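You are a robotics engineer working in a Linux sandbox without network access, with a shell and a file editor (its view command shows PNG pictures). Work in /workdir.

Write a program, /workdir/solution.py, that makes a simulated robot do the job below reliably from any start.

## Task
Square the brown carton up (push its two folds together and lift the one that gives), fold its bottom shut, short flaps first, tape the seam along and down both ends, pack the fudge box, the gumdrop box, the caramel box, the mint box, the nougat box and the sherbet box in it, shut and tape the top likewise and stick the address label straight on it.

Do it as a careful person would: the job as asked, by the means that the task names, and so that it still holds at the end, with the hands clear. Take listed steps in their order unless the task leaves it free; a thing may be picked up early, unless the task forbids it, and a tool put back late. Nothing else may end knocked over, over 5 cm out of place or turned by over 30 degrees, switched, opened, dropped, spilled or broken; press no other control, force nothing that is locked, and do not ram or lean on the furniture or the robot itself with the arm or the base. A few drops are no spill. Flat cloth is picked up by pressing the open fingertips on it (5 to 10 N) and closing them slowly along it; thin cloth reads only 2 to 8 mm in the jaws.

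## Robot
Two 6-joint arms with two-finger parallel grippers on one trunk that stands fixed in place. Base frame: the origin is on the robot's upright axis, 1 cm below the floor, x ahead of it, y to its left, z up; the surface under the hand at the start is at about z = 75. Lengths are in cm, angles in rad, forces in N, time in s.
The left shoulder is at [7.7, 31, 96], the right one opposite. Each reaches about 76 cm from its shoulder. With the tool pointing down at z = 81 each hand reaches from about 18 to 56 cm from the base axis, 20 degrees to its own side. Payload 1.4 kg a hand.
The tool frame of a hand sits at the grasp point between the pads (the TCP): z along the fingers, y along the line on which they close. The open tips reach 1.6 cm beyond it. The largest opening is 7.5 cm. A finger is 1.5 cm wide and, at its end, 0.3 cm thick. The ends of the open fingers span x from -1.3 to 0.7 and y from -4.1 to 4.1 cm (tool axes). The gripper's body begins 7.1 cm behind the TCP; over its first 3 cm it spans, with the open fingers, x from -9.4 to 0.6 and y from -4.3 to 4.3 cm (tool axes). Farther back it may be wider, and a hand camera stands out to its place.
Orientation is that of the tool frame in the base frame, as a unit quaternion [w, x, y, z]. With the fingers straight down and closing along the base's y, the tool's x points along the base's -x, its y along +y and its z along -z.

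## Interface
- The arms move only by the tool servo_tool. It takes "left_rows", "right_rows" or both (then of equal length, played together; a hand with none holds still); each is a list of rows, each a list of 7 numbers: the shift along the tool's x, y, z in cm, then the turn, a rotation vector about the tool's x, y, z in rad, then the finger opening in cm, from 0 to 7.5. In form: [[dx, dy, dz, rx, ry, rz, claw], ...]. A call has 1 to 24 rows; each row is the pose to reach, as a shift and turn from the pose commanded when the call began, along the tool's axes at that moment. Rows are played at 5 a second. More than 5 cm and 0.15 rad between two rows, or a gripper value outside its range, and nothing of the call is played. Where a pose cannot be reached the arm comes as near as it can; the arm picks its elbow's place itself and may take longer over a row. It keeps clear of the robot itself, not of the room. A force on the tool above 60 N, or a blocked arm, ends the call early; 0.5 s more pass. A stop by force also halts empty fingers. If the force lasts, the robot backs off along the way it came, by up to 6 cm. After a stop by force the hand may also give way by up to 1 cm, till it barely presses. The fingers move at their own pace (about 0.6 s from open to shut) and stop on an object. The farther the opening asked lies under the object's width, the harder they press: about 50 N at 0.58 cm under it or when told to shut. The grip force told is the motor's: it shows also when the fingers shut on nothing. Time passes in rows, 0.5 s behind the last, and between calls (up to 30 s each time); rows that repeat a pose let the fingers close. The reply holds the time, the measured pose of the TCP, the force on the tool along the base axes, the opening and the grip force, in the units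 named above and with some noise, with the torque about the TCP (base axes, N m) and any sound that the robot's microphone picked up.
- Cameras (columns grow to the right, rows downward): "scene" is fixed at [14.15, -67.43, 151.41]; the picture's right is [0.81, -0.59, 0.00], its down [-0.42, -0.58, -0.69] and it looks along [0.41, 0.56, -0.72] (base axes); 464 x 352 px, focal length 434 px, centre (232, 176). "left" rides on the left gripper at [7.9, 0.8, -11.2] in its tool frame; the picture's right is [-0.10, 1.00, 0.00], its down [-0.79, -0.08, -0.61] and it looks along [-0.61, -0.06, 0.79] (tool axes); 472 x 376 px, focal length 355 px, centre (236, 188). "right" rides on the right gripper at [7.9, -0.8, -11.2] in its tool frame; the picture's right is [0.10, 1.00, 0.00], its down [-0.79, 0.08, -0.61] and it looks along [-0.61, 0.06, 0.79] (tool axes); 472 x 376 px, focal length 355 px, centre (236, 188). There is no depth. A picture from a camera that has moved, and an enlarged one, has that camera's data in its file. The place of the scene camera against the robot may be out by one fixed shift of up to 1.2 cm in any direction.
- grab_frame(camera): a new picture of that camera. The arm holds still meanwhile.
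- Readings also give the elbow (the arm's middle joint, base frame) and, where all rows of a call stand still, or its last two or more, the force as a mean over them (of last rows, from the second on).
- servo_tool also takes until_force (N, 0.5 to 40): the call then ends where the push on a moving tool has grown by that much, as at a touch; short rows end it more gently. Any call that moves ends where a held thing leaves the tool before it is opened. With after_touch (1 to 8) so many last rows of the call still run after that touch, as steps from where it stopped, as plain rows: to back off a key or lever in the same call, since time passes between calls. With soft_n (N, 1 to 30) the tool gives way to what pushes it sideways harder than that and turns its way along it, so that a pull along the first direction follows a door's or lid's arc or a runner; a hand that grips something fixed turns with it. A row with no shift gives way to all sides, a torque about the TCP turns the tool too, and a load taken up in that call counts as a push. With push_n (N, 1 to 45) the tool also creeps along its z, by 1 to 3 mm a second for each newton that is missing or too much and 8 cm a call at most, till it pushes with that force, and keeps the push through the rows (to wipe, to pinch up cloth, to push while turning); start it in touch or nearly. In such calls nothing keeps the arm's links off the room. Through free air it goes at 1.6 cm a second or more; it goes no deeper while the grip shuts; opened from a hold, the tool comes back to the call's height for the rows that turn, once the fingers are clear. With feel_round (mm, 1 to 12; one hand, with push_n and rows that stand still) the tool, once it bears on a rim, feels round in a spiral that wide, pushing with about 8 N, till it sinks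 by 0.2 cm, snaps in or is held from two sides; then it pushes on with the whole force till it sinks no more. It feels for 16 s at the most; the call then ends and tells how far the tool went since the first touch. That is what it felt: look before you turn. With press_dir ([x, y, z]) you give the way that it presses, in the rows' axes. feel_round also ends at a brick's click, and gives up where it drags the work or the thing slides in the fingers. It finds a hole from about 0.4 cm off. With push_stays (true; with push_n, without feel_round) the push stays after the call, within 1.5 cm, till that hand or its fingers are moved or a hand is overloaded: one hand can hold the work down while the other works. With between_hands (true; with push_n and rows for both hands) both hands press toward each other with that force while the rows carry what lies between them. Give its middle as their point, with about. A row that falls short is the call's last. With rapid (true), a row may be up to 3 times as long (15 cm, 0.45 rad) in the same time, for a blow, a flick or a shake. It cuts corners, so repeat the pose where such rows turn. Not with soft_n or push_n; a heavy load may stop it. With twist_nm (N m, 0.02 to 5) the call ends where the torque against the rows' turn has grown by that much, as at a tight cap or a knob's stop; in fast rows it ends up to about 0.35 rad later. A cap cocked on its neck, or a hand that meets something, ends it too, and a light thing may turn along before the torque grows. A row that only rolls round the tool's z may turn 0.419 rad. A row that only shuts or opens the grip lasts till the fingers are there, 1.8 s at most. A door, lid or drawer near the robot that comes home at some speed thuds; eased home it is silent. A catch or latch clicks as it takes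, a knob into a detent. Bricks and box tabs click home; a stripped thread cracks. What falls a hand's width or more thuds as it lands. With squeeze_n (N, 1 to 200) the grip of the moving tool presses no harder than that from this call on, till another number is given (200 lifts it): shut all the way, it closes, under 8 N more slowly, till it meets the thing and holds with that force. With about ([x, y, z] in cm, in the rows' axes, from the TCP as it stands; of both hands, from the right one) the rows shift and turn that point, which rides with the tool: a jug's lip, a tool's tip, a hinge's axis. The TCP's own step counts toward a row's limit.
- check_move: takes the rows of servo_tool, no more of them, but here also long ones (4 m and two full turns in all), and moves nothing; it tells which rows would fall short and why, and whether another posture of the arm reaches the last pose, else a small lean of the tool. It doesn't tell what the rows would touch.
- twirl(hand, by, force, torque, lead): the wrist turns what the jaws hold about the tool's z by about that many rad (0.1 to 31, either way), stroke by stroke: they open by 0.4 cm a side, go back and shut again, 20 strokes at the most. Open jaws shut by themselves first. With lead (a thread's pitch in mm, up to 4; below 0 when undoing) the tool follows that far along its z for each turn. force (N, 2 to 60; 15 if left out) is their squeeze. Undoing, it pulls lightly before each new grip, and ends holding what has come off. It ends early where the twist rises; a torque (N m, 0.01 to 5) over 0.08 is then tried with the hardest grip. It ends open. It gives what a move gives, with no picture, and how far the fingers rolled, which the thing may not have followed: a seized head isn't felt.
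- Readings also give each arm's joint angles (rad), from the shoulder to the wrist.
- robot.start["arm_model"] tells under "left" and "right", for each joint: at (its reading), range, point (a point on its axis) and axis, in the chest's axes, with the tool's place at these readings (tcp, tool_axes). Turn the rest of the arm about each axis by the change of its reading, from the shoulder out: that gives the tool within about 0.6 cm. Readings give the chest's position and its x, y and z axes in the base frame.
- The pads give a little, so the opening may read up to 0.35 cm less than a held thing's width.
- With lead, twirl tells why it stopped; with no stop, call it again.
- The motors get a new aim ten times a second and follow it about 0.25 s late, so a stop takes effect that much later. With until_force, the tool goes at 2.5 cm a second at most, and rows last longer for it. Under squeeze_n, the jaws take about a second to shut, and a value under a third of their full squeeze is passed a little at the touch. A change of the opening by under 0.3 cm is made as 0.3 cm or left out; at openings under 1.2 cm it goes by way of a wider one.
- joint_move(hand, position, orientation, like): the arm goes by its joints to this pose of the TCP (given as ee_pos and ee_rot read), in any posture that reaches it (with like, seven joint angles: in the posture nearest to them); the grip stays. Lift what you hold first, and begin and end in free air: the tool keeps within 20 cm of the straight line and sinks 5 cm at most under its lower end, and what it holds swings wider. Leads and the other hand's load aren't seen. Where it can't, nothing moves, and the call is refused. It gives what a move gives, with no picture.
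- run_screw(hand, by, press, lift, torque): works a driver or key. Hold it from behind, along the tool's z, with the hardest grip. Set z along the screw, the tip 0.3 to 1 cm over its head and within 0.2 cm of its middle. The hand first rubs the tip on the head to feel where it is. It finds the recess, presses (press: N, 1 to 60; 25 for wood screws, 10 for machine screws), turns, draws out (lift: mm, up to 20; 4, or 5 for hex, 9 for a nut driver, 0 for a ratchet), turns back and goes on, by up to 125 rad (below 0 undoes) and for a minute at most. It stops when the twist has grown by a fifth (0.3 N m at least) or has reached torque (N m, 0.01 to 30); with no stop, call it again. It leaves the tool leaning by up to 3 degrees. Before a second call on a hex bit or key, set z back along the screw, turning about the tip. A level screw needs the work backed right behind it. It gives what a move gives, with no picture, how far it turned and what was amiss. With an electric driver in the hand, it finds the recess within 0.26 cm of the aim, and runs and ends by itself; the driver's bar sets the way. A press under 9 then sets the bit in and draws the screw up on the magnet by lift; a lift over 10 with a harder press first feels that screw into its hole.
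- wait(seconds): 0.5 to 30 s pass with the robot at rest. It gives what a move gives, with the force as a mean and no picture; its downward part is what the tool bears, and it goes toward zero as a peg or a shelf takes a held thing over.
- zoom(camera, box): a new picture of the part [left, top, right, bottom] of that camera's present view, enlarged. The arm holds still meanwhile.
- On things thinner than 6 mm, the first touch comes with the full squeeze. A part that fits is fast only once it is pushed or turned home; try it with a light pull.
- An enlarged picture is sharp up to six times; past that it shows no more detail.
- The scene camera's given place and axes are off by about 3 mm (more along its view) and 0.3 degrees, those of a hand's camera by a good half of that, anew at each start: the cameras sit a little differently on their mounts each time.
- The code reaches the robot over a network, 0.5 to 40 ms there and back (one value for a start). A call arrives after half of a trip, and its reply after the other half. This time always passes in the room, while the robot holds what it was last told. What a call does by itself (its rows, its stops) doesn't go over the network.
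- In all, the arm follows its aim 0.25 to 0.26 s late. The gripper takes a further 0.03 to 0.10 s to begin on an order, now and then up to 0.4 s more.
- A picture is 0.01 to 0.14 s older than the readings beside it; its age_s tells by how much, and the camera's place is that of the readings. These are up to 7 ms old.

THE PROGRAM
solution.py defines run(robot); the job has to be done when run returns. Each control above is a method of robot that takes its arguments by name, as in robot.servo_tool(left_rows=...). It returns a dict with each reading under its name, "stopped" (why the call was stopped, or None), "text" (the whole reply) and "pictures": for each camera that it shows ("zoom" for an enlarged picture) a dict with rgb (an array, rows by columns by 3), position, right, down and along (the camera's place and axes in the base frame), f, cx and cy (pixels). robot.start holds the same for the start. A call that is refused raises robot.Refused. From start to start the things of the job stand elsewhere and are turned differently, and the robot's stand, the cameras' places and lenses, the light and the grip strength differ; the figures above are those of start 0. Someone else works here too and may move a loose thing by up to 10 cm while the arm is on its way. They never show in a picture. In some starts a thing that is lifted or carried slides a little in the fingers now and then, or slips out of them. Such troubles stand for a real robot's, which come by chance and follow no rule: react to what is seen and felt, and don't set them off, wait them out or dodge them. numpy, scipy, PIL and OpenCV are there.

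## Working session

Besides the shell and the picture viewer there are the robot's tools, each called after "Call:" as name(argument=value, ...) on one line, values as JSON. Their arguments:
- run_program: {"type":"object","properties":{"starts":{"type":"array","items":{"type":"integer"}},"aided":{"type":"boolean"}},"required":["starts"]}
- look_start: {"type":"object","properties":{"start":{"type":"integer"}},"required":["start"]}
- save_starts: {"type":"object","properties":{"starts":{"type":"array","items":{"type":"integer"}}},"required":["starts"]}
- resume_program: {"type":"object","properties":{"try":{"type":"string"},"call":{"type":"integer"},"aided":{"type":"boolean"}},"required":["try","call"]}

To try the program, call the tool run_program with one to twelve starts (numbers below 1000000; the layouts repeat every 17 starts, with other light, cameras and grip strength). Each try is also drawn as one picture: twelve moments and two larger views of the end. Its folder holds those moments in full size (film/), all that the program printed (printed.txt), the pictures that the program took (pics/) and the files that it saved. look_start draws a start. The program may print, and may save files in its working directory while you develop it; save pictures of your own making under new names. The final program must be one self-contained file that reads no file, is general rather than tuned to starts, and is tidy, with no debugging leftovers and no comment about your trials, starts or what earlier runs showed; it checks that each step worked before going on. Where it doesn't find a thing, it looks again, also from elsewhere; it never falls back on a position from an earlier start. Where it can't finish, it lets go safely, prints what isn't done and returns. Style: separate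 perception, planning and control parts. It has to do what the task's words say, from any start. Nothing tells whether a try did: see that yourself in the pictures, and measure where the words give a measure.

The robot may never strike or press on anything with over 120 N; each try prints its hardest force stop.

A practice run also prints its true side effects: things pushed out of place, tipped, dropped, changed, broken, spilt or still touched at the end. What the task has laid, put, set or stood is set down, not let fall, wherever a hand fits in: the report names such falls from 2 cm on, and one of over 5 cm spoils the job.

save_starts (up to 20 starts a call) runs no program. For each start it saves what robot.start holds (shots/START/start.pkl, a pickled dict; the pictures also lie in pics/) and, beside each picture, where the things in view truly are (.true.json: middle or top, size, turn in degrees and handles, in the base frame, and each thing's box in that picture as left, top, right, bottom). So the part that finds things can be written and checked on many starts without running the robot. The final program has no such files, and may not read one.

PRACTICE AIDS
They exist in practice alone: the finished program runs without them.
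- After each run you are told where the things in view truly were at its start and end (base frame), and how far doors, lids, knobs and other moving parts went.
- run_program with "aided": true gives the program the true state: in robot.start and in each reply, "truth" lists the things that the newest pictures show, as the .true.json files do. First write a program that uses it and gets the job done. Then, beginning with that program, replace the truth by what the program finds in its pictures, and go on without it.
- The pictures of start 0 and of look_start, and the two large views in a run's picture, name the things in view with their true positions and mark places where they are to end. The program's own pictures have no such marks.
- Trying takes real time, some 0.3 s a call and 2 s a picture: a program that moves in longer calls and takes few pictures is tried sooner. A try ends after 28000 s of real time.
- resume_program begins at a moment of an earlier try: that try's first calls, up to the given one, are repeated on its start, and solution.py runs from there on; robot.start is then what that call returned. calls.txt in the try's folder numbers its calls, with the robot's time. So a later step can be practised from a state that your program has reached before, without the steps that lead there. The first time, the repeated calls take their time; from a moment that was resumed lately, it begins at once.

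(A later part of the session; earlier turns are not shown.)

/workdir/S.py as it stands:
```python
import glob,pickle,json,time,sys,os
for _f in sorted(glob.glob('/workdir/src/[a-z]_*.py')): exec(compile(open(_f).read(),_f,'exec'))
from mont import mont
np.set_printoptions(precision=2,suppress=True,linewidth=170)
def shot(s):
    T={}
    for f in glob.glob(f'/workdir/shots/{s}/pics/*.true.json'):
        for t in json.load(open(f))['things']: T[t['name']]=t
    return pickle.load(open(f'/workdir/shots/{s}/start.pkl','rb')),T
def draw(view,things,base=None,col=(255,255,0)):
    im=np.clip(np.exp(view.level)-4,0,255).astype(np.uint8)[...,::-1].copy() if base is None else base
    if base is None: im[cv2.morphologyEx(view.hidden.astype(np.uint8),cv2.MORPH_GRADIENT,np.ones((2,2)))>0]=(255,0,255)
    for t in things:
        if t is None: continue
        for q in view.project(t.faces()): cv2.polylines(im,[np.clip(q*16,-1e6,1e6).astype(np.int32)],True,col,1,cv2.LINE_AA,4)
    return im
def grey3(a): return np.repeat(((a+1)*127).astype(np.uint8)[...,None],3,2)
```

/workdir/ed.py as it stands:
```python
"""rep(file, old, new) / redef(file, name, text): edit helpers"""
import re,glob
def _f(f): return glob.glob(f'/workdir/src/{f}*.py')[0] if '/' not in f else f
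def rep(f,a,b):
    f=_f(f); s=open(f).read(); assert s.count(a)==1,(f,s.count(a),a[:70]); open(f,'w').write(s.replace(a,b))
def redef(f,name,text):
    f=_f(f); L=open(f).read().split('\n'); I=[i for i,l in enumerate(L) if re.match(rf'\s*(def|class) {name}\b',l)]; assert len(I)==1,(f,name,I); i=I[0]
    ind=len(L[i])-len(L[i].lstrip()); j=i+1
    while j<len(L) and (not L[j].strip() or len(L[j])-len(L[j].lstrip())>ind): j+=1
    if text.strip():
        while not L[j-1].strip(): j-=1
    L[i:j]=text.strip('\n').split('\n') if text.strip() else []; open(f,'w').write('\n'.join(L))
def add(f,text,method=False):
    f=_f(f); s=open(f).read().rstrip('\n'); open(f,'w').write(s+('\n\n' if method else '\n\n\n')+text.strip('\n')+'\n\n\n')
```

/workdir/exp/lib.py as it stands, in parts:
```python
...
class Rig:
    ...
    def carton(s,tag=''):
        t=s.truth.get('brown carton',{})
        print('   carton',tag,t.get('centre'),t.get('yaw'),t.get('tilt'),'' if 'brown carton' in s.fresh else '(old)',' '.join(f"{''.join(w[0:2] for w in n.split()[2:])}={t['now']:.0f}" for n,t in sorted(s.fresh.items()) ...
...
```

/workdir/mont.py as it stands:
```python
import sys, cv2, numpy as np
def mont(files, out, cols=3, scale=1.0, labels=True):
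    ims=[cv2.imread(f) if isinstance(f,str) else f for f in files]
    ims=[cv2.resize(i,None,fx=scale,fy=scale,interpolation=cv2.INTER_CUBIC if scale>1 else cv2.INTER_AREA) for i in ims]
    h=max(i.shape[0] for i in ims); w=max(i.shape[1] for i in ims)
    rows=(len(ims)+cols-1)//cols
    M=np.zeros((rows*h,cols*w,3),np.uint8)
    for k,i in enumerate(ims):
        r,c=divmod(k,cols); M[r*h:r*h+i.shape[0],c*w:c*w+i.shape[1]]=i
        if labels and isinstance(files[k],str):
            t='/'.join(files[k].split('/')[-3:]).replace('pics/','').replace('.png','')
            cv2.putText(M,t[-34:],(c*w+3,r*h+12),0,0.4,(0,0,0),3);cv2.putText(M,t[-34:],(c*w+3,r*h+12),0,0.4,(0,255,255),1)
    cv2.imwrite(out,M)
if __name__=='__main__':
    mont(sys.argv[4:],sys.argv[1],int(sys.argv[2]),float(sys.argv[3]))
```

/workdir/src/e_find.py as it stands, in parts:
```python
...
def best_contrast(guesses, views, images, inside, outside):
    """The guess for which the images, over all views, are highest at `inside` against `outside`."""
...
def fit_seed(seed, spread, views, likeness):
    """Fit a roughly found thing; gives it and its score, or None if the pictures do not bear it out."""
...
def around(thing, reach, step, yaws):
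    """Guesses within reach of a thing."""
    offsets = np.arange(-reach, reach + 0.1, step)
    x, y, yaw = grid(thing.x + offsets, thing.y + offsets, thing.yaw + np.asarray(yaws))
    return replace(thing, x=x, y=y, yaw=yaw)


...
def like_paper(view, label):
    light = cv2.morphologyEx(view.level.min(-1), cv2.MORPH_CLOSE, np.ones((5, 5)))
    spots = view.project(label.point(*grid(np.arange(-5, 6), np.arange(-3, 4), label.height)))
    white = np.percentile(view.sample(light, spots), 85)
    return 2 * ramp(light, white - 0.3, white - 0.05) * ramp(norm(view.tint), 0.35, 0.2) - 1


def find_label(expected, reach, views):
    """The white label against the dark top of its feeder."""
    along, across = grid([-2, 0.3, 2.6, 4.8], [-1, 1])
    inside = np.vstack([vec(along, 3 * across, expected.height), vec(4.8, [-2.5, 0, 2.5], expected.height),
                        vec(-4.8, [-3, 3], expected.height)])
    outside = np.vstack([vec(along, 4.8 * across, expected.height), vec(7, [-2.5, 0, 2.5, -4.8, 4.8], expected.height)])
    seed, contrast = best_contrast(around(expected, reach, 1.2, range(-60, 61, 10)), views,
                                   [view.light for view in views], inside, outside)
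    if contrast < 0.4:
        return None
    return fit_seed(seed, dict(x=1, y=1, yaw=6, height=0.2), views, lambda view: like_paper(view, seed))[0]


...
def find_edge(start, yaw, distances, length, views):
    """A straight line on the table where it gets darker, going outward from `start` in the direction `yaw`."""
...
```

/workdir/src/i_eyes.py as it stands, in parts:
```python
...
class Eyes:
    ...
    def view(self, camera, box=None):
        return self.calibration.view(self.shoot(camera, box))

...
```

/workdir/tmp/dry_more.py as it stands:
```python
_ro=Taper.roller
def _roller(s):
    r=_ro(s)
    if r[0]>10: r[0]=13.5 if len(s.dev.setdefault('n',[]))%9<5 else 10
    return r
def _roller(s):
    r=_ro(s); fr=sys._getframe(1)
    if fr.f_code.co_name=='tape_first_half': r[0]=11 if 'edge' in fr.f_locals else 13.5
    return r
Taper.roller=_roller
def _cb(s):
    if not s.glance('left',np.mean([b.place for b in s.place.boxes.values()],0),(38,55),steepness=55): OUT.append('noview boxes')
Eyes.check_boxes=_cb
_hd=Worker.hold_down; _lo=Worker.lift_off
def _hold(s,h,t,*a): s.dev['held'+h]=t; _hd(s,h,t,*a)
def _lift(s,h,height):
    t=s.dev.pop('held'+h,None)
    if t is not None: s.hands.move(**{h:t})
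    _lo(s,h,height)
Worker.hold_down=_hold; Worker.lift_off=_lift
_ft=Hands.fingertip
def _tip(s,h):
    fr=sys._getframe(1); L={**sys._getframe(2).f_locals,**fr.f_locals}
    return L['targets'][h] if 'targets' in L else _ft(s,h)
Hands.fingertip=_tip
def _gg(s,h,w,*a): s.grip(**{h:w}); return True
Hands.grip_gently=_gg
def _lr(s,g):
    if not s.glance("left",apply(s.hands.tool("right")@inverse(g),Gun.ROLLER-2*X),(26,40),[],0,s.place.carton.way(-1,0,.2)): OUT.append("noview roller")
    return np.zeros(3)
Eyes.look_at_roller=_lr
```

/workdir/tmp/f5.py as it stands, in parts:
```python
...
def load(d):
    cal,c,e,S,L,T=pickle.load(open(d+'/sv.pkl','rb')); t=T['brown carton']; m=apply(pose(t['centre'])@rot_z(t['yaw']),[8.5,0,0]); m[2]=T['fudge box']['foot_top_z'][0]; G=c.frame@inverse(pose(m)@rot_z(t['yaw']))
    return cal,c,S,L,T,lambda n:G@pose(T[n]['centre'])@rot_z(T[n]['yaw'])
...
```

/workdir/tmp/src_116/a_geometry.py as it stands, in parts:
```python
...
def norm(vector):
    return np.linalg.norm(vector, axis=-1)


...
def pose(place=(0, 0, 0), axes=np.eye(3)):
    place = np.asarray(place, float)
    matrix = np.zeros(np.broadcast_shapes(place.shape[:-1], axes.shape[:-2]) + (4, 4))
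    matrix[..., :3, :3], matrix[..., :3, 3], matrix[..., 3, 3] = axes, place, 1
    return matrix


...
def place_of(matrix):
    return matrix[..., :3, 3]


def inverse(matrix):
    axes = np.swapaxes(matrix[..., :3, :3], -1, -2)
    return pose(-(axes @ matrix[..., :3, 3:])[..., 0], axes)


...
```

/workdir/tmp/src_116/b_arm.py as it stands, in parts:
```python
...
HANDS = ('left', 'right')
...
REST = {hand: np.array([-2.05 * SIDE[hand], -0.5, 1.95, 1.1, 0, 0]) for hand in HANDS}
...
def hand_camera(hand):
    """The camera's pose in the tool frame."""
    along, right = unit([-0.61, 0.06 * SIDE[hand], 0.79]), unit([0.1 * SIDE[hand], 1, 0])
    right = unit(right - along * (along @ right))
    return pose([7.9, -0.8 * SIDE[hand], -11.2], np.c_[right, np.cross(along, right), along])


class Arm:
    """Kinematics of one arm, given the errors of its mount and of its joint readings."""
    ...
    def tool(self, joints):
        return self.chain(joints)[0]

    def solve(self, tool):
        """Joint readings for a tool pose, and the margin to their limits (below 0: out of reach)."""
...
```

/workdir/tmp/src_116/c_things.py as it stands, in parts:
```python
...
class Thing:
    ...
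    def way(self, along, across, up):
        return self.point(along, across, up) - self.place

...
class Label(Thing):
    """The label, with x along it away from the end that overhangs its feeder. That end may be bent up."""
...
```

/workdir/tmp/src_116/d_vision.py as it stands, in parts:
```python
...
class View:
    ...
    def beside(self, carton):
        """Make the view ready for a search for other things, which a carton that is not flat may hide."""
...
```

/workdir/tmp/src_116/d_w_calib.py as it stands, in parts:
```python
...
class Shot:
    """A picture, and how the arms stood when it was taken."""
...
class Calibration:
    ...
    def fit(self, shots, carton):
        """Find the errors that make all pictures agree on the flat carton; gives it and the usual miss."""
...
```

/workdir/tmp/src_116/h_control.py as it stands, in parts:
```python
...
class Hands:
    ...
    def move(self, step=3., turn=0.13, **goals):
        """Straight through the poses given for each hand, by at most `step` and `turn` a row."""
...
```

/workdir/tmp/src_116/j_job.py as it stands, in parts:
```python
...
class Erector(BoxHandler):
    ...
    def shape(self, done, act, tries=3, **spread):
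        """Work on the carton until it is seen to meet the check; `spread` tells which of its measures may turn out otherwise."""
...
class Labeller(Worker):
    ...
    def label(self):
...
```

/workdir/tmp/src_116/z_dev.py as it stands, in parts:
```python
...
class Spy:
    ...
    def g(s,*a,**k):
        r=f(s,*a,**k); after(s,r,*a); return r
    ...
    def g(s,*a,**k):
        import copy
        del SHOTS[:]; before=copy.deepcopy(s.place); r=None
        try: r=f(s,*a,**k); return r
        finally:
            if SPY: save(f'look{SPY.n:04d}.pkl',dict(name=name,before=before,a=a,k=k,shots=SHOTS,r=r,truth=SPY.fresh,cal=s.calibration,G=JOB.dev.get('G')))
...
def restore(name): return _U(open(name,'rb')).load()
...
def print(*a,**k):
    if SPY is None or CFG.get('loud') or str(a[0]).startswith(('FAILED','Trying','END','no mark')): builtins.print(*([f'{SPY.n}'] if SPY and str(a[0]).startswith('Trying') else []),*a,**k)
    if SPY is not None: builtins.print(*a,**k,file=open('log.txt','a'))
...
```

View /workdir/tmp/m.png

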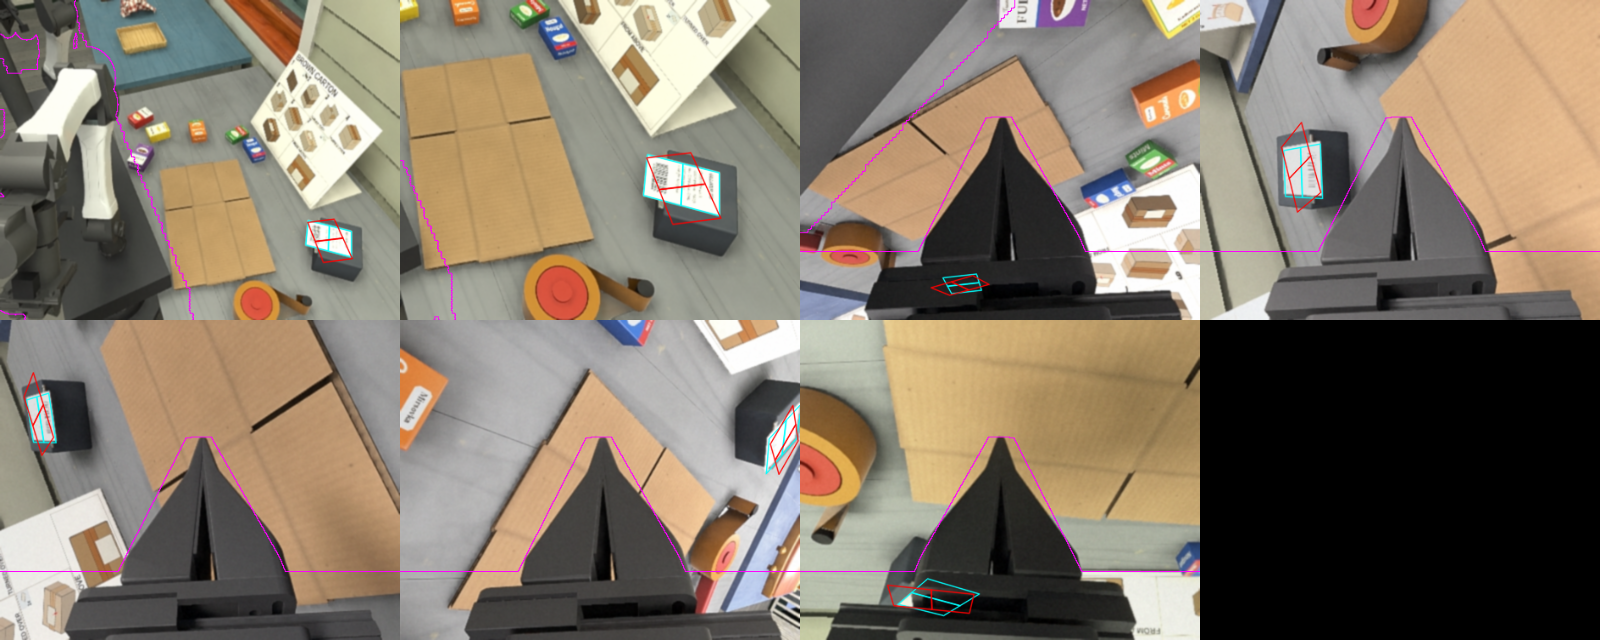

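```bash
cd /workdir && export PYTHONPATH=$PYTHONPATH:.:tmp OMP_NUM_THREADS=1 OPENBLAS_NUM_THREADS=1 && ./show search best_views agreement find_gun && python - <<'EOF'
from ed import *
rep('e_','''    seed, contrast = best_contrast(around(expected, reach, 1.2, range(-60, 61, 10)), views,
                                   [view.light for view in views], inside, outside)
    if contrast < 0.4:
        return None
    return fit_seed(seed, dict(x=1, y=1, yaw=6, height=0.2), views, lambda view: like_paper(view, seed))[0]''','''    fits = [(None, 0)]
    for yaw in (-50, 0, 50):
        seed, contrast = best_contrast(around(replace(expected, yaw=yaw), reach, 1.2, range(-20, 21, 10)), views,
                                       [view.light for view in views], inside, outside)
        if contrast > 0.35:
            fits.append(fit_seed(seed, dict(x=1, y=1, yaw=6, height=0.2), views, lambda view: like_paper(view, seed)))
    return max(fits, key=lambda fit: fit[1])[0]''')
rep('e_','"""The white label against the dark top of its feeder."""','"""The white label against the dark top of its feeder, which faces the robot."""')
EOF
cat > tmp/rs.py <<'EOF'
"""rebuild survey shots from a run's pics: shots(run)"""
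from S import *
import glob,json
def shots(run,last=200):
    R=[]; seen_right=False
    for f in sorted(glob.glob(f'/workdir/runs/{run}/pics/*.json'),key=lambda f:int(f.split('/')[-1].split('_')[0])):
        n,cam=f.split('/')[-1][:-5].split('_')
        if not 0<int(n): continue
        if seen_right and cam!='right' or len(R)>=33: break
        seen_right|=cam=='right'
        p={k:np.array(v) if isinstance(v,list) else v for k,v in json.load(open(f)).items()}; p['rgb']=cv2.imread(f[:-4]+'png')[...,::-1]; j=dict(REST); cam='scene' if cam=='zoom' else cam
        gap=dict.fromkeys(HANDS,0.)
        if cam in HANDS:
            j[cam]=Arm(cam).solve(pose(p['position'],np.stack([p['right'],p['down'],p['along']],1))@inverse(hand_camera(cam)))[0]
            h,w=p['rgb'].shape[:2]; d=p['rgb'].max(-1)
            if np.median(d[int(.62*h):int(.72*h),int(.42*w):int(.58*w)])>np.median(np.r_[d[int(.64*h):int(.72*h),int(.1*w):int(.22*w)].ravel(),d[int(.64*h):int(.72*h),int(.78*w):int(.9*w)].ravel()]): gap[cam]=7.5
        R.append(Shot(cam,p,j,gap,dict.fromkeys(HANDS))); R[-1].picture['n']=n
    return R
EOF
cat > tmp/lb7.py <<'EOF'
from S import *
import S
from rs import shots
from multiprocessing import Pool
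fs=S.fit_seed
def one(run):
    job=restore(f'runs/{run}/mark0.pkl')[0]; P=job.place; cal=job.eyes.calibration
    views=[cal.view(s).beside(P.carton) for s in shots(run)]
    if not views: return run,None
    log=[]
    def spy(seed,*a):
        r=fs(seed,*a); log.append((int(seed.yaw),r[0] and round(float(r[0].yaw)),round(float(r[1]),2))); return r
    S.fit_seed=spy
    x,y,t=P.carton.place; t0=time.time(); L=find_label(Label(x+20,y-28,t,0),18,views)
    f=find_edge(P.carton.place + 6 * Y, 180, -np.arange(16, 45, 0.7), 40, views)
    return run,len(views),L and round(float(norm(L.place-P.label.place)),1),L and round(float(L.yaw-P.label.yaw)),log,round(time.time()-t0,1),'board',round(float(f.x-P.board.x),1)
runs={}
for f in sorted(glob.glob('runs/1*/mark0.pkl')): r=f.split('/')[1]; runs[r.split('_')[1]]=r
with Pool(2) as p: R=p.map(one,list(runs.values()),1)
print(len(R)); [print(*r) for r in R if r[1] and (r[2] is None or r[2]>0.5 or abs(r[3])>2 or len(r[4])>1 or abs(r[-1])>1.5)]
EOF
time python tmp/lb7.py
```

```text
# d_vision.py
def search(thing, spread, sightings, rounds=12, crowd=120):
    """Vary the fields named in `spread` until the thing fits the sightings; gives it and its score."""
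    names, sigma = list(spread), np.array(list(spread.values()), float)
    start = np.array([getattr(thing, name) for name in names], float)
    for sighting in sightings:
        sighting.attend(thing.faces().reshape(-1, 3), 3 + 2 * spread.get('x', 0))

    def scores(guesses):
        faces = varied(thing, names, guesses).faces()
        return sum(sighting.score(faces) for sighting in sightings) - 0.1 * norm((guesses - start) / sigma) ** 2

    dice = np.random.default_rng(0)
    guesses = np.vstack([start, start + sigma * dice.normal(size=(3 * crowd, len(names)))])
    values = scores(guesses)
    for reach, axis in zip(np.geomspace(0.7, 0.06, rounds), itertools.cycle(np.eye(len(names), dtype=bool))):
        best = np.argsort(-values)[:crowd // 8]
        steps = dice.standard_t(2, size=(crowd, len(names))) * (dice.random((crowd, len(names))) < 0.5)
        first, second, third = guesses[dice.choice(best, (3, crowd))]
        fresh = first + 0.5 * (second - third) * dice.random((crowd, 1)) + 0.6 * reach * sigma * steps
        sweep = np.where(axis, np.linspace(start - 3 * sigma, start + 3 * sigma, 17), guesses[best[0]])
        fresh = np.vstack([np.clip(fresh, start - 3 * sigma, start + 3 * sigma), sweep])
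        guesses, values = np.vstack([guesses[best], fresh]), np.r_[values[best], scores(fresh)]
    return varied(thing, names, guesses[values.argmax()]), values.max()
# e_find.py
def best_views(thing, views, most=5):
    """The views that show the thing whole and largest."""
    corners = thing.faces().reshape(-1, 3)

    def worth(view):
        pixels = view.project(corners)
        share = (view.shows(pixels) & ~view.sample(view.hidden, pixels)).mean()
        return (share - 0.55) * min(10., view.focal / norm(place_of(view.frame) - thing.place))

    return [view for view in sorted(views, key=worth)[::-1][:most] if worth(view) > 0]
# d_vision.py
def agreement(thing, sighting):
    """The share of the thing's visible outline that looks like it, and the share of it that is visible."""
    view, corners = sighting.view, thing.faces().reshape(-1, 3)
    pixels = np.clip(view.project(corners), -view.size, 2 * view.size)
    spots = np.stack(grid(*np.linspace(pixels.min(0), pixels.max(0), 40).T), -1)
    spots = spots[beyond_outline(apply(inverse(view.frame), thing.faces()), view.rays(spots)) < 0]
    likeness = view.sample(sighting.likeness, spots) * view.shows(spots)
    return (likeness > 0).sum() / max(1, (likeness != 0).sum()), (likeness != 0).sum() / max(1, len(spots))
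# e_find.py
def find_gun(expected, reach, turn, views):
    along = np.arange(1, 12, 1.5)
    inside = np.vstack([vec(along, 0, 3.5), Gun.ROLL + ring(2.5, 5.4)])
    outside = np.vstack([vec(along, 4 * (-1) ** np.arange(8), 3.5), Gun.ROLL + ring(5, 5.4)])
    seed, contrast = best_contrast(around(expected, reach, 1.5, range(-turn, turn + 1, 8)), views,
                                   [like_gun(view) / 2 for view in views], inside, outside)
    if contrast < 0.35:
        return None
    return fit_seed(seed, dict(x=1, y=1.5, yaw=5), views, like_gun)[0]
54
100_start105 31 0.4 0 [(-29, -14, 215.19), (-10, -14, 211.37), (70, 49, 114.77)] 2.1 board 0.0
108_start106 31 0.0 1 [(0, -2, 324.07), (59, 40, 165.61)] 1.6 board 0.0
100_start108 31 0.1 0 [(-29, -23, 263.51), (-20, -23, 264.43), (70, None, 0.0)] 2.1 board 0.0
100_start111 29 0.0 0 [(0, -1, 307.82), (70, 51, 172.44)] 1.6 board 0.0
100_start112 31 0.1 0 [(20, 20, 239.14), (29, 20, 241.42)] 1.8 board 0.0
100_start114 31 0.1 0 [(-29, -7, 235.68), (0, -7, 244.19)] 1.4 board 0.0
100_start118 31 0.2 0 [(20, 24, 265.12), (29, 24, 263.87)] 1.7 board 0.0
105_start6 29 0.1 0 [(-29, -23, 304.97), (-20, -23, 299.36), (70, 92, 152.94)] 2.0 board 0.0
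105_start1 29 0.0 0 [(0, -5, 259.09), (70, 49, 153.93)] 1.6 board 0.0
107_start12 29 0.1 0 [(-29, -7, 260.41), (0, -7, 279.0), (70, 49, 159.9)] 2.0 board 0.0
107_start3 29 0.0 0 [(-29, -14, 247.64), (-10, -14, 239.39), (70, 46, 129.38)] 2.0 board 0.0
108_start119 31 0.3 0 [(0, -4, 259.49), (70, 50, 148.09)] 1.7 board 0.0
112_start126 31 0.1 0 [(-29, -4, 295.87), (0, -4, 325.57), (70, 50, 161.04)] 2.0 board 0.0
108_start127 30 0.6 2 [(-40, -43, 216.46), (-20, -41, 221.94), (50, 72, 100.73)] 2.0 board 0.0
112_start128 31 0.1 0 [(0, -1, 294.52), (29, 2, 242.12)] 1.6 board 0.0
108_start131 30 0.4 0 [(-10, -7, 255.36), (70, 48, 145.32)] 1.7 board 0.0
108_start132 31 0.0 0 [(-29, -6, 291.05), (-10, -5, 317.04), (70, 52, 151.79)] 1.9 board 0.0
108_start134 31 0.0 0 [(20, 15, 234.21), (29, 15, 233.25)] 1.5 board 0.0
112_start139 31 0.1 0 [(-29, -15, 295.04), (-20, -15, 294.78)] 1.6 board 0.0
115_start142 31 0.1 0 [(-29, -23, 292.71), (-20, -23, 293.91), (70, 90, 138.98)] 2.0 board 0.0
115_start145 31 0.1 0 [(-29, -2, 211.44), (0, 0, 282.61)] 1.6 board 0.0
113_start146 31 0.4 0 [(20, 20, 309.03), (29, 20, 321.3)] 1.6 board 0.0
113_start149 31 0.1 0 [(-10, -6, 253.72), (70, 49, 150.43)] 1.5 board 0.0
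115_start151 31 0.1 0 [(10, 15, 248.51), (29, 15, 241.47)] 1.6 board 0.0
115_start152 31 0.1 0 [(20, 24, 305.21), (29, 24, 306.02)] 1.6 board 0.0
115_start154 31 0.1 0 [(-10, -5, 246.27), (70, 51, 137.48)] 1.6 board 0.0
115_start156 31 0.2 0 [(-29, -14, 257.35), (-10, -14, 232.95), (70, 47, 121.48)] 2.0 board 0.0
116_start158 33 0.0 0 [(10, 7, 259.48), (29, 8, 237.9)] 1.6 board 0.0
116_start159 33 0.0 0 [(-29, -23, 256.59), (-20, -23, 258.88)] 1.6 board 0.0
116_start161 33 0.7 -114 [(-40, -42, 282.23), (50, 73, 136.55)] 1.6 board 0.0
116_start163 33 0.3 0 [(20, 20, 244.97), (29, 21, 255.72)] 1.6 board 0.0
116_start164 33 0.0 0 [(0, -4, 251.83), (70, 49, 143.25)] 1.7 board 0.0
116_start165 33 0.0 0 [(-10, -6, 281.33), (70, 49, 162.1)] 1.6 board 0.0
116_start168 33 0.1 0 [(10, 14, 253.58), (29, 14, 254.95)] 1.7 board 0.0
116_start169 33 0.1 0 [(20, 24, 277.54), (29, 24, 274.18)] 1.6 board 0.0
real	1m12.218s
user	2m15.151s
sys	0m3.273s
```

```bash
cd /workdir && sed -n '/^#10/,/^#16/p' runs/116_start161/log.txt | grep -v "let_go\|draw_back\|sync" | cut -c1-170; ./show Packer packing_place
```

```text
#10 spread the top @815 1s
   820 fudge (35.2,35.0,10) [8.7 5.6 3.7] (array([-0.4, -0.2, -0.1]), 0, [5.6, 8.6, 3.7])
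   825 . lower:4 | l tip -22.0 24.0 5.6 lag 0.0 0.1 0.2 F -1 1 2 g7.5/0
   826 . lower:4 | l tip -22.0 24.1 5.2 lag 0.0 0.2 0.2 F -1 -1 1 g7.5/0
   827 . lower:4 | l tip -21.9 24.1 4.7 lag 0.0 0.2 0.2 F -0 -1 2 g7.5/0
   828 . lower:4 | l tip -21.9 24.2 1.0 lag -0.0 0.2 0.2 F -0 -1 1 g7.5/0
   845 gripped [(5.76, 3.8), (7.5, 0.0)]
   846 . take_box:9 | l tip -22.6 23.6 6.3 lag 0.7 0.6 0.8 F -1 -0 -4 g5.7/4
   848 . pack_box:13 | l tip 7.9 3.3 4.7 lag 1.0 0.1 1.1 F 0 -1 -2 g5.7/4
   849 . pack_box:15 | l tip 9.3 3.3 1.8 lag 0.5 0.2 0.7 F -3 -1 -0 g5.7/4
   851 . pack_box:18 | l tip 3.3 1.8 21.9 lag 0.0 -0.0 0.4 F 3 -0 -1 g6.7/0
  855 see(43.8,3.2,-31) c88 N2 F-6 L-20 | T(43.4,3.0,-32) t0 c88 ft-6 lt-16
   855 in: f[ 7.5  3.2 -2.7]2/0
#11 pack the fudge @855 2s
   860 gumdrop (53.0,33.4,4) [8.4 5.4 3. ] (array([-0.3,  0. , -0.1]), 0, [5.4, 8.4, 3.0])
   863 . lower:4 | l tip -6.8 31.1 4.8 lag 0.0 0.1 0.3 F -0 0 1 g7.5/0
   864 . lower:4 | l tip -6.7 31.2 4.5 lag 0.0 0.1 0.2 F -2 -0 -0 g7.5/0
   865 . lower:4 | l tip -6.7 31.2 4.0 lag -0.0 0.1 0.1 F 0 0 0 g7.5/0
   866 . lower:4 | l tip -6.7 31.2 0.3 lag -0.0 0.0 0.1 F -1 -1 1 g7.5/0
   883 gripped [(5.38, 4.3), (7.5, 0.0)]
   884 . take_box:9 | l tip -6.9 30.8 5.4 lag 0.2 0.3 0.8 F -4 -2 -2 g5.4/5
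   886 . pack_box:13 | l tip -1.3 -3.2 4.8 lag 0.0 -0.1 0.4 F 1 1 0 g5.4/4
   887 . pack_box:15 | l tip -1.3 -3.2 1.2 lag 0.1 -0.2 0.3 F 1 0 -1 g5.4/4
   889 . pack_box:18 | l tip 0.1 -1.7 21.6 lag -0.2 -0.0 0.3 F -0 -0 -1 g6.4/0
  893 see(43.8,3.0,-30) c88 F-6 L-20 | T(43.4,3.0,-32) t0 c88 ft-6 lt-16
   893 in: f[ 7.5  3.3 -2.7]2/0 g[-1.8 -2.6 -3.1]1/3
#12 pack the gumdr @893 2s
   898 caramel (60.9,24.5,174) [8.  5.3 3.5] (array([-0.1,  0.1, -0.1]), 0, [5.4, 8.1, 3.5])
   901 . lower:4 | l tip 4.6 27.3 5.4 lag -0.0 0.1 0.1 F -0 0 0 g7.5/0
   902 . lower:4 | l tip 4.5 27.5 4.9 lag 0.0 0.1 0.2 F -2 -1 1 g7.5/0
   903 . lower:4 | l tip 4.6 27.4 4.3 lag -0.0 0.2 0.2 F 1 1 1 g7.5/0
   904 . lower:4 | l tip 4.6 27.5 0.8 lag -0.1 0.2 0.2 F 0 1 0 g7.5/0
   917 gripped [(5.4, 4.2), (7.5, 0.0)]
   918 . take_box:9 | l tip 3.8 26.8 5.2 lag 0.7 0.6 1.5 F -2 -1 -3 g5.4/5
   920 . pack_box:13 | l tip 8.0 -3.0 5.1 lag 0.3 -0.2 0.4 F -5 0 -0 g5.4/4
   921 . pack_box:15 | l tip 11.0 -3.3 5.0 lag -2.4 -0.0 -3.1 F -2 0 7 g5.4/4
   923 . pack_box:18 | l tip 2.3 -1.5 21.9 lag -0.1 -0.1 0.3 F -0 -0 -2 g6.4/0
  927 see(47.1,1.2,-32) c88 F-5 L-20 | T(46.6,1.0,-32) t0 c88 ft-6 lt-16
   927 in: f[ 5.7  3.4 -2.7]-4/0 g[-1.7 -2.7 -3.1]1/3 c[ 7.  -2.8 -2.8]4/0
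#13 pack the caram @927 2s
   932 mint (63.1,33.4,3) [7.5 4.8 2.3] (array([-0.2, -0. , -0. ]), 0, [4.9, 7.6, 2.4])
   937 mint (63.3,33.3,3) [7.5 4.8 2.3] (array([-0.1, -0.1, -0. ]), 0, [4.9, 7.6, 2.4])
   940 . lower:4 | l tip -2.2 36.5 5.5 lag -0.2 -0.2 0.1 F 0 0 2 g7.5/0
   941 . lower:4 | l tip -2.6 36.1 4.7 lag 0.0 0.0 0.3 F -0 1 1 g7.5/0
   942 . lower:4 | l tip -2.3 36.3 4.3 lag -0.0 -0.0 0.4 F -3 -3 0 g7.5/0
   943 . lower:4 | l tip -2.5 36.2 0.9 lag 0.1 0.1 0.3 F -2 -2 2 g7.5/0
   958 gripped [(4.83, 4.2), (7.5, 0.1)]
   959 . take_box:9 | l tip -2.7 36.1 5.8 lag 0.4 0.2 1.0 F -0 -0 -2 g4.8/4
   961 . lower:4 | l tip -11.5 30.8 3.7 lag 0.3 0.3 0.6 F 0 0 1 g4.8/4
   962 . lower:4 | l tip -11.3 31.0 0.8 lag 0.4 0.5 0.6 F -2 -1 1 g4.8/4
   964 . move_box:10 | l tip -11.2 31.0 5.5 lag 0.0 0.1 0.3 F -1 -0 -3 g7.5/0
   969 mint (52.8,33.3,5) [7.5 4.9 2.4] (array([-0.3, -0.1, -0. ]), 1, [4.9, 7.6, 2.4])
Trying again: the mint box has been moved
   980 mint (45.6,31.7,4) [7.5 4.8 2.3] (array([ 0.3, -0.1, -0. ]), 0, [4.9, 7.6, 2.4])
   984 . lower:4 | l tip -17.4 24.9 5.2 lag -0.2 0.0 -0.0 F -1 0 2 g7.5/0
   985 . lower:4 | l tip -17.6 24.8 4.4 lag -0.2 0.2 0.1 F -0 0 2 g7.5/0
   986 . lower:4 | l tip -17.6 24.9 4.0 lag -0.2 0.2 0.1 F -0 0 1 g7.5/0
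   987 . lower:4 | l tip -17.5 25.0 0.7 lag -0.2 0.1 -0.2 F 0 0 2 g7.5/0
   1000 gripped [(5.05, 4.0), (7.5, 0.0)]
   1001 . take_box:9 | l tip -17.7 24.7 5.8 lag 0.1 0.2 0.6 F -0 0 -2 g5.0/4
   1003 . pack_box:13 | l tip -2.7 2.9 5.6 lag 0.0 0.0 0.4 F 4 -0 0 g5.0/4
   1004 . pack_box:15 | l tip -2.6 2.9 2.5 lag -0.1 0.0 -0.1 F 1 -0 2 g4.8/4
   1006 . pack_box:18 | l tip 0.4 1.6 22.1 lag -0.1 -0.0 0.1 F 2 0 -1 g5.8/0
  1010 see(47.0,1.0,-31) c88 N2 F-6 L-20 | T(46.6,1.0,-32) t0 c88 ft-6 lt-16
   1010 in: f[ 5.9  3.4 -2.7]-4/0 g[-1.5 -3.6 -3.1]3/3 c[ 7.  -2.8 -2.8]4/0 m[-2.9  3.4 -3.4]-6/4
#14 pack the mint  @1010 8s
   1015 nougat (65.1,14.2,-15) [8.5 4.8 3. ] (array([-0. ,  0.1, -0.1]), 0, [4.8, 8.6, 3.0])
   1018 . lower:4 | l tip 9.5 20.9 5.3 lag -0.2 -0.0 0.2 F 1 1 1 g7.5/0
   1019 . lower:4 | l tip 9.5 20.9 5.3 lag -0.3 -0.0 -0.3 F -1 -0 1 g7.5/0
   1020 . lower:4 | l tip 9.1 20.8 3.7 lag -0.1 0.1 0.3 F -5 -1 1 g7.5/0
   1021 . lower:4 | l tip 9.2 20.8 0.7 lag 0.0 0.1 0.4 F -1 -1 1 g7.5/0
   1038 gripped [(4.69, 4.2), (7.5, 0.0)]
   1039 . take_box:9 | l tip 8.8 20.6 5.2 lag 0.5 0.3 1.5 F 3 1 -3 g4.7/5
   1041 . pack_box:13 | l tip 6.8 3.3 5.9 lag 0.7 0.0 1.2 F -3 -1 -1 g4.7/4
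   1042 . pack_box:15 | l tip 7.6 3.3 5.1 lag 0.6 0.0 0.8 F -4 -0 -1 g4.7/4
   1044 . pack_box:18 | l tip 2.3 1.8 21.8 lag -0.1 -0.0 0.4 F -0 1 -2 g5.7/0
  1048 see(47.1,1.0,-32) c88 F-5 L-20 | T(46.6,1.0,-32) t0 c88 ft-6 lt-16
   1048 in: f[ 6.   3.  -2.7]-3/0 g[-1.5 -3.6 -3.1]3/3 c[ 7.  -2.9 -2.8]2/0 m[-2.9  3.4 -3.4]-6/4 n[7.2 3.3 0.7]1/0
#15 pack the nouga @1048 2s
   1053 sherbet (50.2,24.6,-7) [7.9 5.2 3.3] (array([-0.2,  0.1, -0.1]), 1, [5.2, 7.8, 3.2])
   1056 . lower:4 | l tip -9.1 22.0 5.2 lag 0.0 -0.0 0.3 F 1 1 1 g7.5/0
   1057 . lower:4 | l tip -9.1 22.0 4.8 lag 0.1 -0.0 0.3 F 0 0 1 g7.5/0
   1058 . lower:4 | l tip -9.0 22.0 4.4 lag 0.0 -0.0 0.2 F 1 1 0 g7.5/0
   1059 . lower:4 | l tip -9.0 21.9 0.7 lag -0.0 0.0 0.3 F -0 -0 1 g7.5/0
   1074 gripped [(5.17, 3.9), (7.5, 0.1)]
   1075 . take_box:9 | l tip -9.9 21.4 5.6 lag 0.8 0.5 1.2 F -1 0 -6 g5.2/4
   1077 . pack_box:13 | l tip 7.3 -3.2 5.8 lag 0.7 0.0 1.1 F -5 0 -1 g5.2/4
   1078 . pack_box:15 | l tip 8.0 -3.2 5.0 lag 0.5 0.0 0.6 F -4 -1 1 g5.2/4
   1080 . pack_box:18 | l tip 2.2 -1.6 21.9 lag 0.0 -0.0 0.3 F 1 -0 -2 g6.2/0
  1084 see(47.1,1.1,-31) c88 F-6 L-20 | T(46.6,1.0,-32) t0 c88 ft-6 lt-16
   1084 in: f[ 6.   3.8 -2.7]-1/0 g[-1.5 -3.6 -3.1]3/3 c[ 7.  -2.9 -2.8]2/0 m[-2.9  3.4 -3.4]-6/4 n[7.4 4.7 0.7]0/0 s[ 7.7 -2.7  0.5]1/0
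#16 pack the sherb @1084 2s
# j_job.py
class Packer(BoxHandler):
    """Puts the boxes into the carton with the left hand."""

    def plan_packing(self, box, packed):
        """The hand leans toward the middle, as the open fingers are wider than the box."""
        arm, carton = self.hands.arm['left'], self.place.carton
        release, panels = box.size[1] + 0.8, carton.blocks()[:8]
        tilt, turn, closer = grid([-6, -3, 0, 3, 6, 9, 12], [0, 180], [0, 0.35, 0.7] if packed.x < 3 else [0])
        goals = (carton.frame @ packed.frame @ shift(closer, 0, 0.3 + 0.07 * np.abs(tilt))
                 @ rot_x(7 * np.sign(packed.y)) @ rot_y(tilt) @ rot_z(turn))
        room, entrance = (self.room(box, carton).plus(panels[::2], spare=0.2).plus(panels[1::2], spare=vec(0, spare, 0.3))
                          for spare in ((0.7, 1) if packed.x < 3 else (2, 2)))
        index, pick, put = plan_transfer(arm, box, goals, -0.006 * np.abs(tilt) - 0.15 * closer,
                                         self.room_round(box), room, release, neat=True)
        load = box_load(box, inverse(put) @ goals[index])
        return pick, load, plan_entry(arm, carton, put, max(1.8, 4.4 - packed.table), entrance, release), put

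    def pack_box(self, name):
        hands, place = self.hands, self.place
        box = self.eyes.look_at_box(name)
        if place.carton.holds(box):
            return
        packed = packing_place(place.carton, box)
        try:
            pick, load, entry, put = self.plan_packing(box, packed)
        except NoWay:
            self.fetch_box(name, busy_ground(self.packing_area()))
            return
        with self.carrying_box(name, 'left', pick, load):
            hands.travel('left', entry[0], self.room(box), step=3)
            hands.move(left=entry[1:], step=1.5)
            put = pose(place_of(entry[-1] - hands.tool('left')) * [1, 1, 0.5]) @ put
            hands.move(left=put, step=0.8)
        place.boxes[name] = box.set_at(place.carton.frame @ packed.frame)
        hands.grip(left=hands.opening('left') + 1)
        hands.move(left=[shift(z=2) @ put, *entry[-2::-1]], step=2)

    def pack(self, name):
        place = self.place
        self.until(lambda: place.carton.holds(place.boxes[name]) and place.boxes[name] not in self.eyes.fallen,
                   lambda: self.pack_box(name), tries=8)
        carton, box = place.carton, place.boxes.pop(name)
        box = box.set_at(inverse(carton.frame) @ box.frame)
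        if norm(box.place - packing_place(carton, box).place) < 2:
            place.carton = replace(carton, contents=(*carton.contents, box))
        else:
            place.carton = replace(carton, strays=(*carton.strays, box))
        self.eyes.look_at_carton(['left'], x=1, y=1, yaw=3)
# g_plans.py
def packing_place(carton, box):
    """The next box as it is to lie, in the carton's frame.

    The right end takes two stacks of two, and the two lowest boxes go before them. The left end stays
    empty, so that its flap can be pushed far in. Where a box has fallen in, the next is laid on it.
    """
    count, (length, width, _) = len(carton.contents), box.size
    side = (1, -1, -1, 1, 1, -1)[count]
    right_end = carton.length / 2 - 0.5
    if count in (1, 3):
        right_end -= carton.contents[0].size[0] + (1.5 if side > 0 else 0.9)
    packed = replace(box, x=right_end - length / 2, y=side * (width / 2 + 0.6), table=2 * CARD, yaw=0)
    if count >= 4:
        under = carton.contents[1 - side]
        packed = replace(packed, x=packed.x - 0.4, y=max(packed.y, under.y, key=abs), table=under.top)
    tops = [stray.top for stray in carton.strays if distance_to([stray], packed.ground()).min() < 0.5]
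    return replace(packed, table=max([packed.table, *tops]))
```

```bash
cd /workdir && grep -n "for yaw in (-50" src/e_find.py; python3 - <<'EOF'
import re,glob
n=0
for f in sorted(glob.glob('runs/1[01]*/log.txt')):
    L=open(f).read().split('\n'); prev=None
    for i,l in enumerate(L):
        m=re.match(r'\s*(\d+) \. pack_box:(\d+) \| l tip (\S+) (\S+) (\S+) lag (\S+) (\S+) (\S+) F (\S+) (\S+) (\S+) g(\S+)/(\d+)',l)
        if m and float(m[5])<12:
            if prev and int(m[1])==prev[0]+1:
                n+=1
                if float(m[8])<-0.7: print(f[5:-8],prev[1].strip()[18:],'=>',l.strip()[18:])
            prev=(int(m[1]),l)
print(n)
EOF
./show lower carrying_box take_box plan_entry move
```

```text
191:    for yaw in (-50, 0, 50):
100_start112 | l tip 7.5 -3.0 5.0 lag 0.8 -0.2 0.5 F -4 1 1 g5.2/6 => | l tip 11.0 -3.5 4.9 lag -1.8 0.1 -3.1 F -5 1 8 g5.2/6
100_start112 | l tip -1.4 3.0 5.0 lag 0.2 -0.0 0.1 F -2 -1 0 g4.7/6 => | l tip -1.7 2.9 3.0 lag 0.8 -0.1 -1.5 F -0 0 7 g4.7/6
108_start120 | l tip 7.9 -1.7 5.9 lag 0.9 -0.1 1.0 F -3 1 1 g4.1/7 => | l tip 10.4 -1.8 4.9 lag -0.8 -0.2 -1.3 F -4 0 4 g4.1/7
108_start120 | l tip 8.0 -1.8 8.0 lag 0.2 -0.2 0.1 F -5 1 2 g5.0/2 => | l tip 8.9 -2.0 7.8 lag -0.5 -0.2 -1.4 F -5 2 5 g5.0/3
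112_start136 | l tip 7.6 -3.0 4.5 lag 0.9 -0.0 1.0 F -4 1 1 g5.0/4 => | l tip 9.3 -3.1 2.9 lag 0.1 -0.1 -0.8 F -7 -1 4 g5.0/5
112_start136 | l tip 1.0 2.7 5.6 lag 0.0 0.2 0.1 F -1 -1 0 g4.5/4 => | l tip 0.8 2.9 3.1 lag 0.3 0.2 -1.1 F -1 -1 3 g4.5/4
112_start136 | l tip 8.5 -3.0 7.1 lag -0.2 -0.1 -0.1 F -2 1 1 g4.8/3 => | l tip 9.4 -3.1 6.5 lag -1.3 -0.1 -1.4 F 0 1 4 g4.8/3
112_start138 | l tip 7.7 -2.8 5.6 lag 0.2 -0.1 -0.0 F -2 0 2 g4.8/4 => | l tip 10.6 -3.3 5.4 lag -2.5 0.2 -3.5 F -4 -0 10 g4.8/5
112_start138 | l tip -0.2 2.8 5.7 lag 0.2 -0.0 0.1 F -1 -0 1 g4.3/4 => | l tip 0.2 2.8 4.0 lag -0.0 -0.1 -2.0 F -3 1 8 g4.3/5
112_start138 | l tip 8.1 -2.8 6.4 lag 0.4 -0.1 0.3 F 0 0 1 g4.6/5 => | l tip 9.3 -3.0 6.3 lag -0.6 -0.0 -1.3 F -5 1 4 g4.6/5
113_start120  | l tip 6.2 -3.0 4.9 lag 0.6 -0.1 0.6 F -0 1 0 g5.0/5 =>  | l tip 7.4 -3.5 3.1 lag -0.1 0.2 -1.1 F -6 -0 4 g5.0/6
113_start140 | l tip 8.8 -3.1 5.1 lag 0.4 -0.0 0.4 F -3 1 0 g5.2/2 => | l tip 11.7 -3.4 5.0 lag -2.1 0.2 -3.1 F -3 -0 6 g5.2/3
116_start161 | l tip 8.0 -3.0 5.1 lag 0.3 -0.2 0.4 F -5 0 -0 g5.4/4 => | l tip 11.0 -3.3 5.0 lag -2.4 -0.0 -3.1 F -2 0 7 g5.4/4
116_start167 | l tip 8.0 -2.8 5.0 lag 0.4 -0.1 0.5 F 1 -0 -0 g4.6/5 => | l tip 8.8 -3.1 3.5 lag -0.1 -0.0 -1.4 F -9 -1 10 g4.7/6
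116_start168 | l tip -1.2 -3.2 6.2 lag 0.1 0.1 -0.2 F -0 1 2 g5.2/4 => | l tip -1.2 -3.2 5.7 lag 0.1 0.1 -1.6 F -1 1 8 g5.2/5
116_start168 | l tip 8.3 -2.8 5.0 lag 0.4 0.0 0.6 F -3 1 0 g4.6/6 => | l tip 9.5 -3.0 3.0 lag -0.3 0.2 -1.1 F -5 -0 4 g4.6/5
116_start169 | l tip 8.4 -2.8 6.6 lag 0.4 -0.0 0.3 F -3 1 1 g4.5/4 => | l tip 8.9 -2.8 6.1 lag 0.3 0.0 -0.8 F -8 1 5 g4.5/3
314
# h_control.py
    def lower(self, hand, tool, heights):
        """Down by way of these heights over the pose, making up for what the hand strays; gives how high it stays."""
        trim = np.zeros(3)
        for goal in shift(z=heights) @ tool:
            self.move(**{hand: pose(trim) @ goal}, step=1.2)
            miss = place_of(goal - self.tool(hand))
            trim = np.clip(trim + miss, -1.5, 1.5)
        return -miss[2]
# j_job.py
    def carrying_box(self, name, hand, pick, load):
        """After trouble on the way the box is put back or, if it has slipped out, expected under the hand."""
        hands, box = self.hands, self.place.boxes[name]
        self.take_box(name, hand, pick)
        hands.load[hand] = load
        try:
            yield
        except Trouble:
            with contextlib.suppress(Trouble):
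                if hands.holds(hand):
                    hands.travel(hand, shift(z=5) @ pick, self.room(box), step=3)
                    hands.move(**{hand: pick}, step=1.2)
            x, y, _ = place_of(hands.tool(hand))
            self.place.boxes[name] = self.eyes.lose(replace(box, x=x, y=y, table=self.place.table))
            raise
        finally:
            hands.load[hand] = None
# j_job.py
    def take_box(self, name, hand, pick):
        hands, box = self.hands, self.place.boxes[name]
        self.hover_alone(hand, shift(z=6) @ pick, OPEN)
        if not self.eyes.still_there(self.eyes.view(hand), box, lambda view: like_box(view, name, box.place)):
            raise Trouble(f'the {name} box has been moved')
        if hands.lower(hand, pick, [4.8, 4.1, 3.6, 0]) > 1.3:
            raise Trouble(f'a finger has come down on the {name} box')
        if not hands.grip_gently(hand, box.width_in(pick), np.median(box.size)):
            raise Trouble(f'the fingers do not meet the {name} box')
        hands.move(**{hand: shift(z=6) @ pick}, step=1.2)
        if not -1 < hands.opening(hand) - box.size[1] < 1.4:
            hands.move(**{hand: pick}, step=1.2)
            raise Trouble(f'the {name} box is not well in the hand')
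# g_plans.py
def plan_entry(arm, carton, put, drop, room, gap):
    """Poses that lead from above the open flaps down to `drop` over the pose at which a box is set down."""
    local = inverse(carton.frame) @ shift(z=drop) @ put
    along, across, pitch = grid(np.arange(-1, 5) - local[0, 3], [0.5, 0.8], np.arange(-15, 41, 5))
    rise = carton.rim + carton.flap + 4.5 - local[2, 3]
    paths = np.stack([carton.frame @ pose(place_of(local) + part * vec(along, -across * local[1, 3], rise))
                      @ rot_y(-pitch * part ** 2) @ pose(axes=local[:3, :3]) for part in np.linspace(1, 0, 7)], 1)
    comfort = rate_paths(arm, paths, room, gap, 0) + rate_paths(arm, paths[:, :-2], room, 0)
    return paths[best_of(comfort - 0.002 * np.abs(pitch), 'get into the carton')]
# h_control.py
    def move(self, step=3., turn=0.13, **goals):
        """Straight through the poses given for each hand, by at most `step` and `turn` a row."""
        corners = {hand: [self.order[hand]] for hand in goals}
        for hand, tools in goals.items():
            joints, margins = self.arm[hand].solve(np.reshape(tools, (-1, 4, 4)))
            if margins.min() < -0.15:
                raise Trouble(f'a pose is out of the {hand} arm\'s reach')
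            corners[hand] += list(self.ideal[hand].tool(np.clip(joints, *JOINT_RANGE)))
        self.play(in_steps(corners, step, turn))
```

```bash
cd /workdir && export PYTHONPATH=$PYTHONPATH:.:tmp OMP_NUM_THREADS=1 OPENBLAS_NUM_THREADS=1 && python - <<'EOF'
from ed import *
rep('j_','''            put = pose(place_of(entry[-1] - hands.tool('left')) * [1, 1, 0.5]) @ put
            hands.move(left=put, step=0.8)
''','''            by_the_wall = pose(place.carton.way(0, 0.4 * np.sign(packed.y), 0.3)) @ entry[-1]
            by_the_wall, put = pose(place_of(entry[-1] - hands.tool('left')) * [1, 1, 0.5]) @ [by_the_wall, put]
            hands.move(left=[by_the_wall, by_the_wall, put], step=0.8)
''')
EOF
./show in_steps way; ./build && cp -r src tmp/src_117 && cat dev.json && (time python dry.py 0 8 2>&1 | tail -5)
```

```text
# a_geometry.py
def in_steps(paths, step, turn):
    """Cut paths that are played together into steps of at most this length and turn; their first poses are left out."""
    steps = {name: [] for name in paths}
    for legs in zip(*(zip(poses, poses[1:]) for poses in paths.values())):
        count = 1 + int(max(max(norm(place_of(second - first)) / step, norm(turn_between(first, second)) / turn)
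                            for first, second in legs))
        for name, leg in zip(paths, legs):
            steps[name] += [blend(*leg, (index + 1) / count) for index in range(count)]
    return steps
# c_things.py
    def way(self, along, across, up):
        return self.point(along, across, up) - self.place
{}
0 (45,-14,-47) 21s real
8 (42,-6,-40) 21s real
real	0m21.828s
user	0m38.590s
sys	0m3.260s
```

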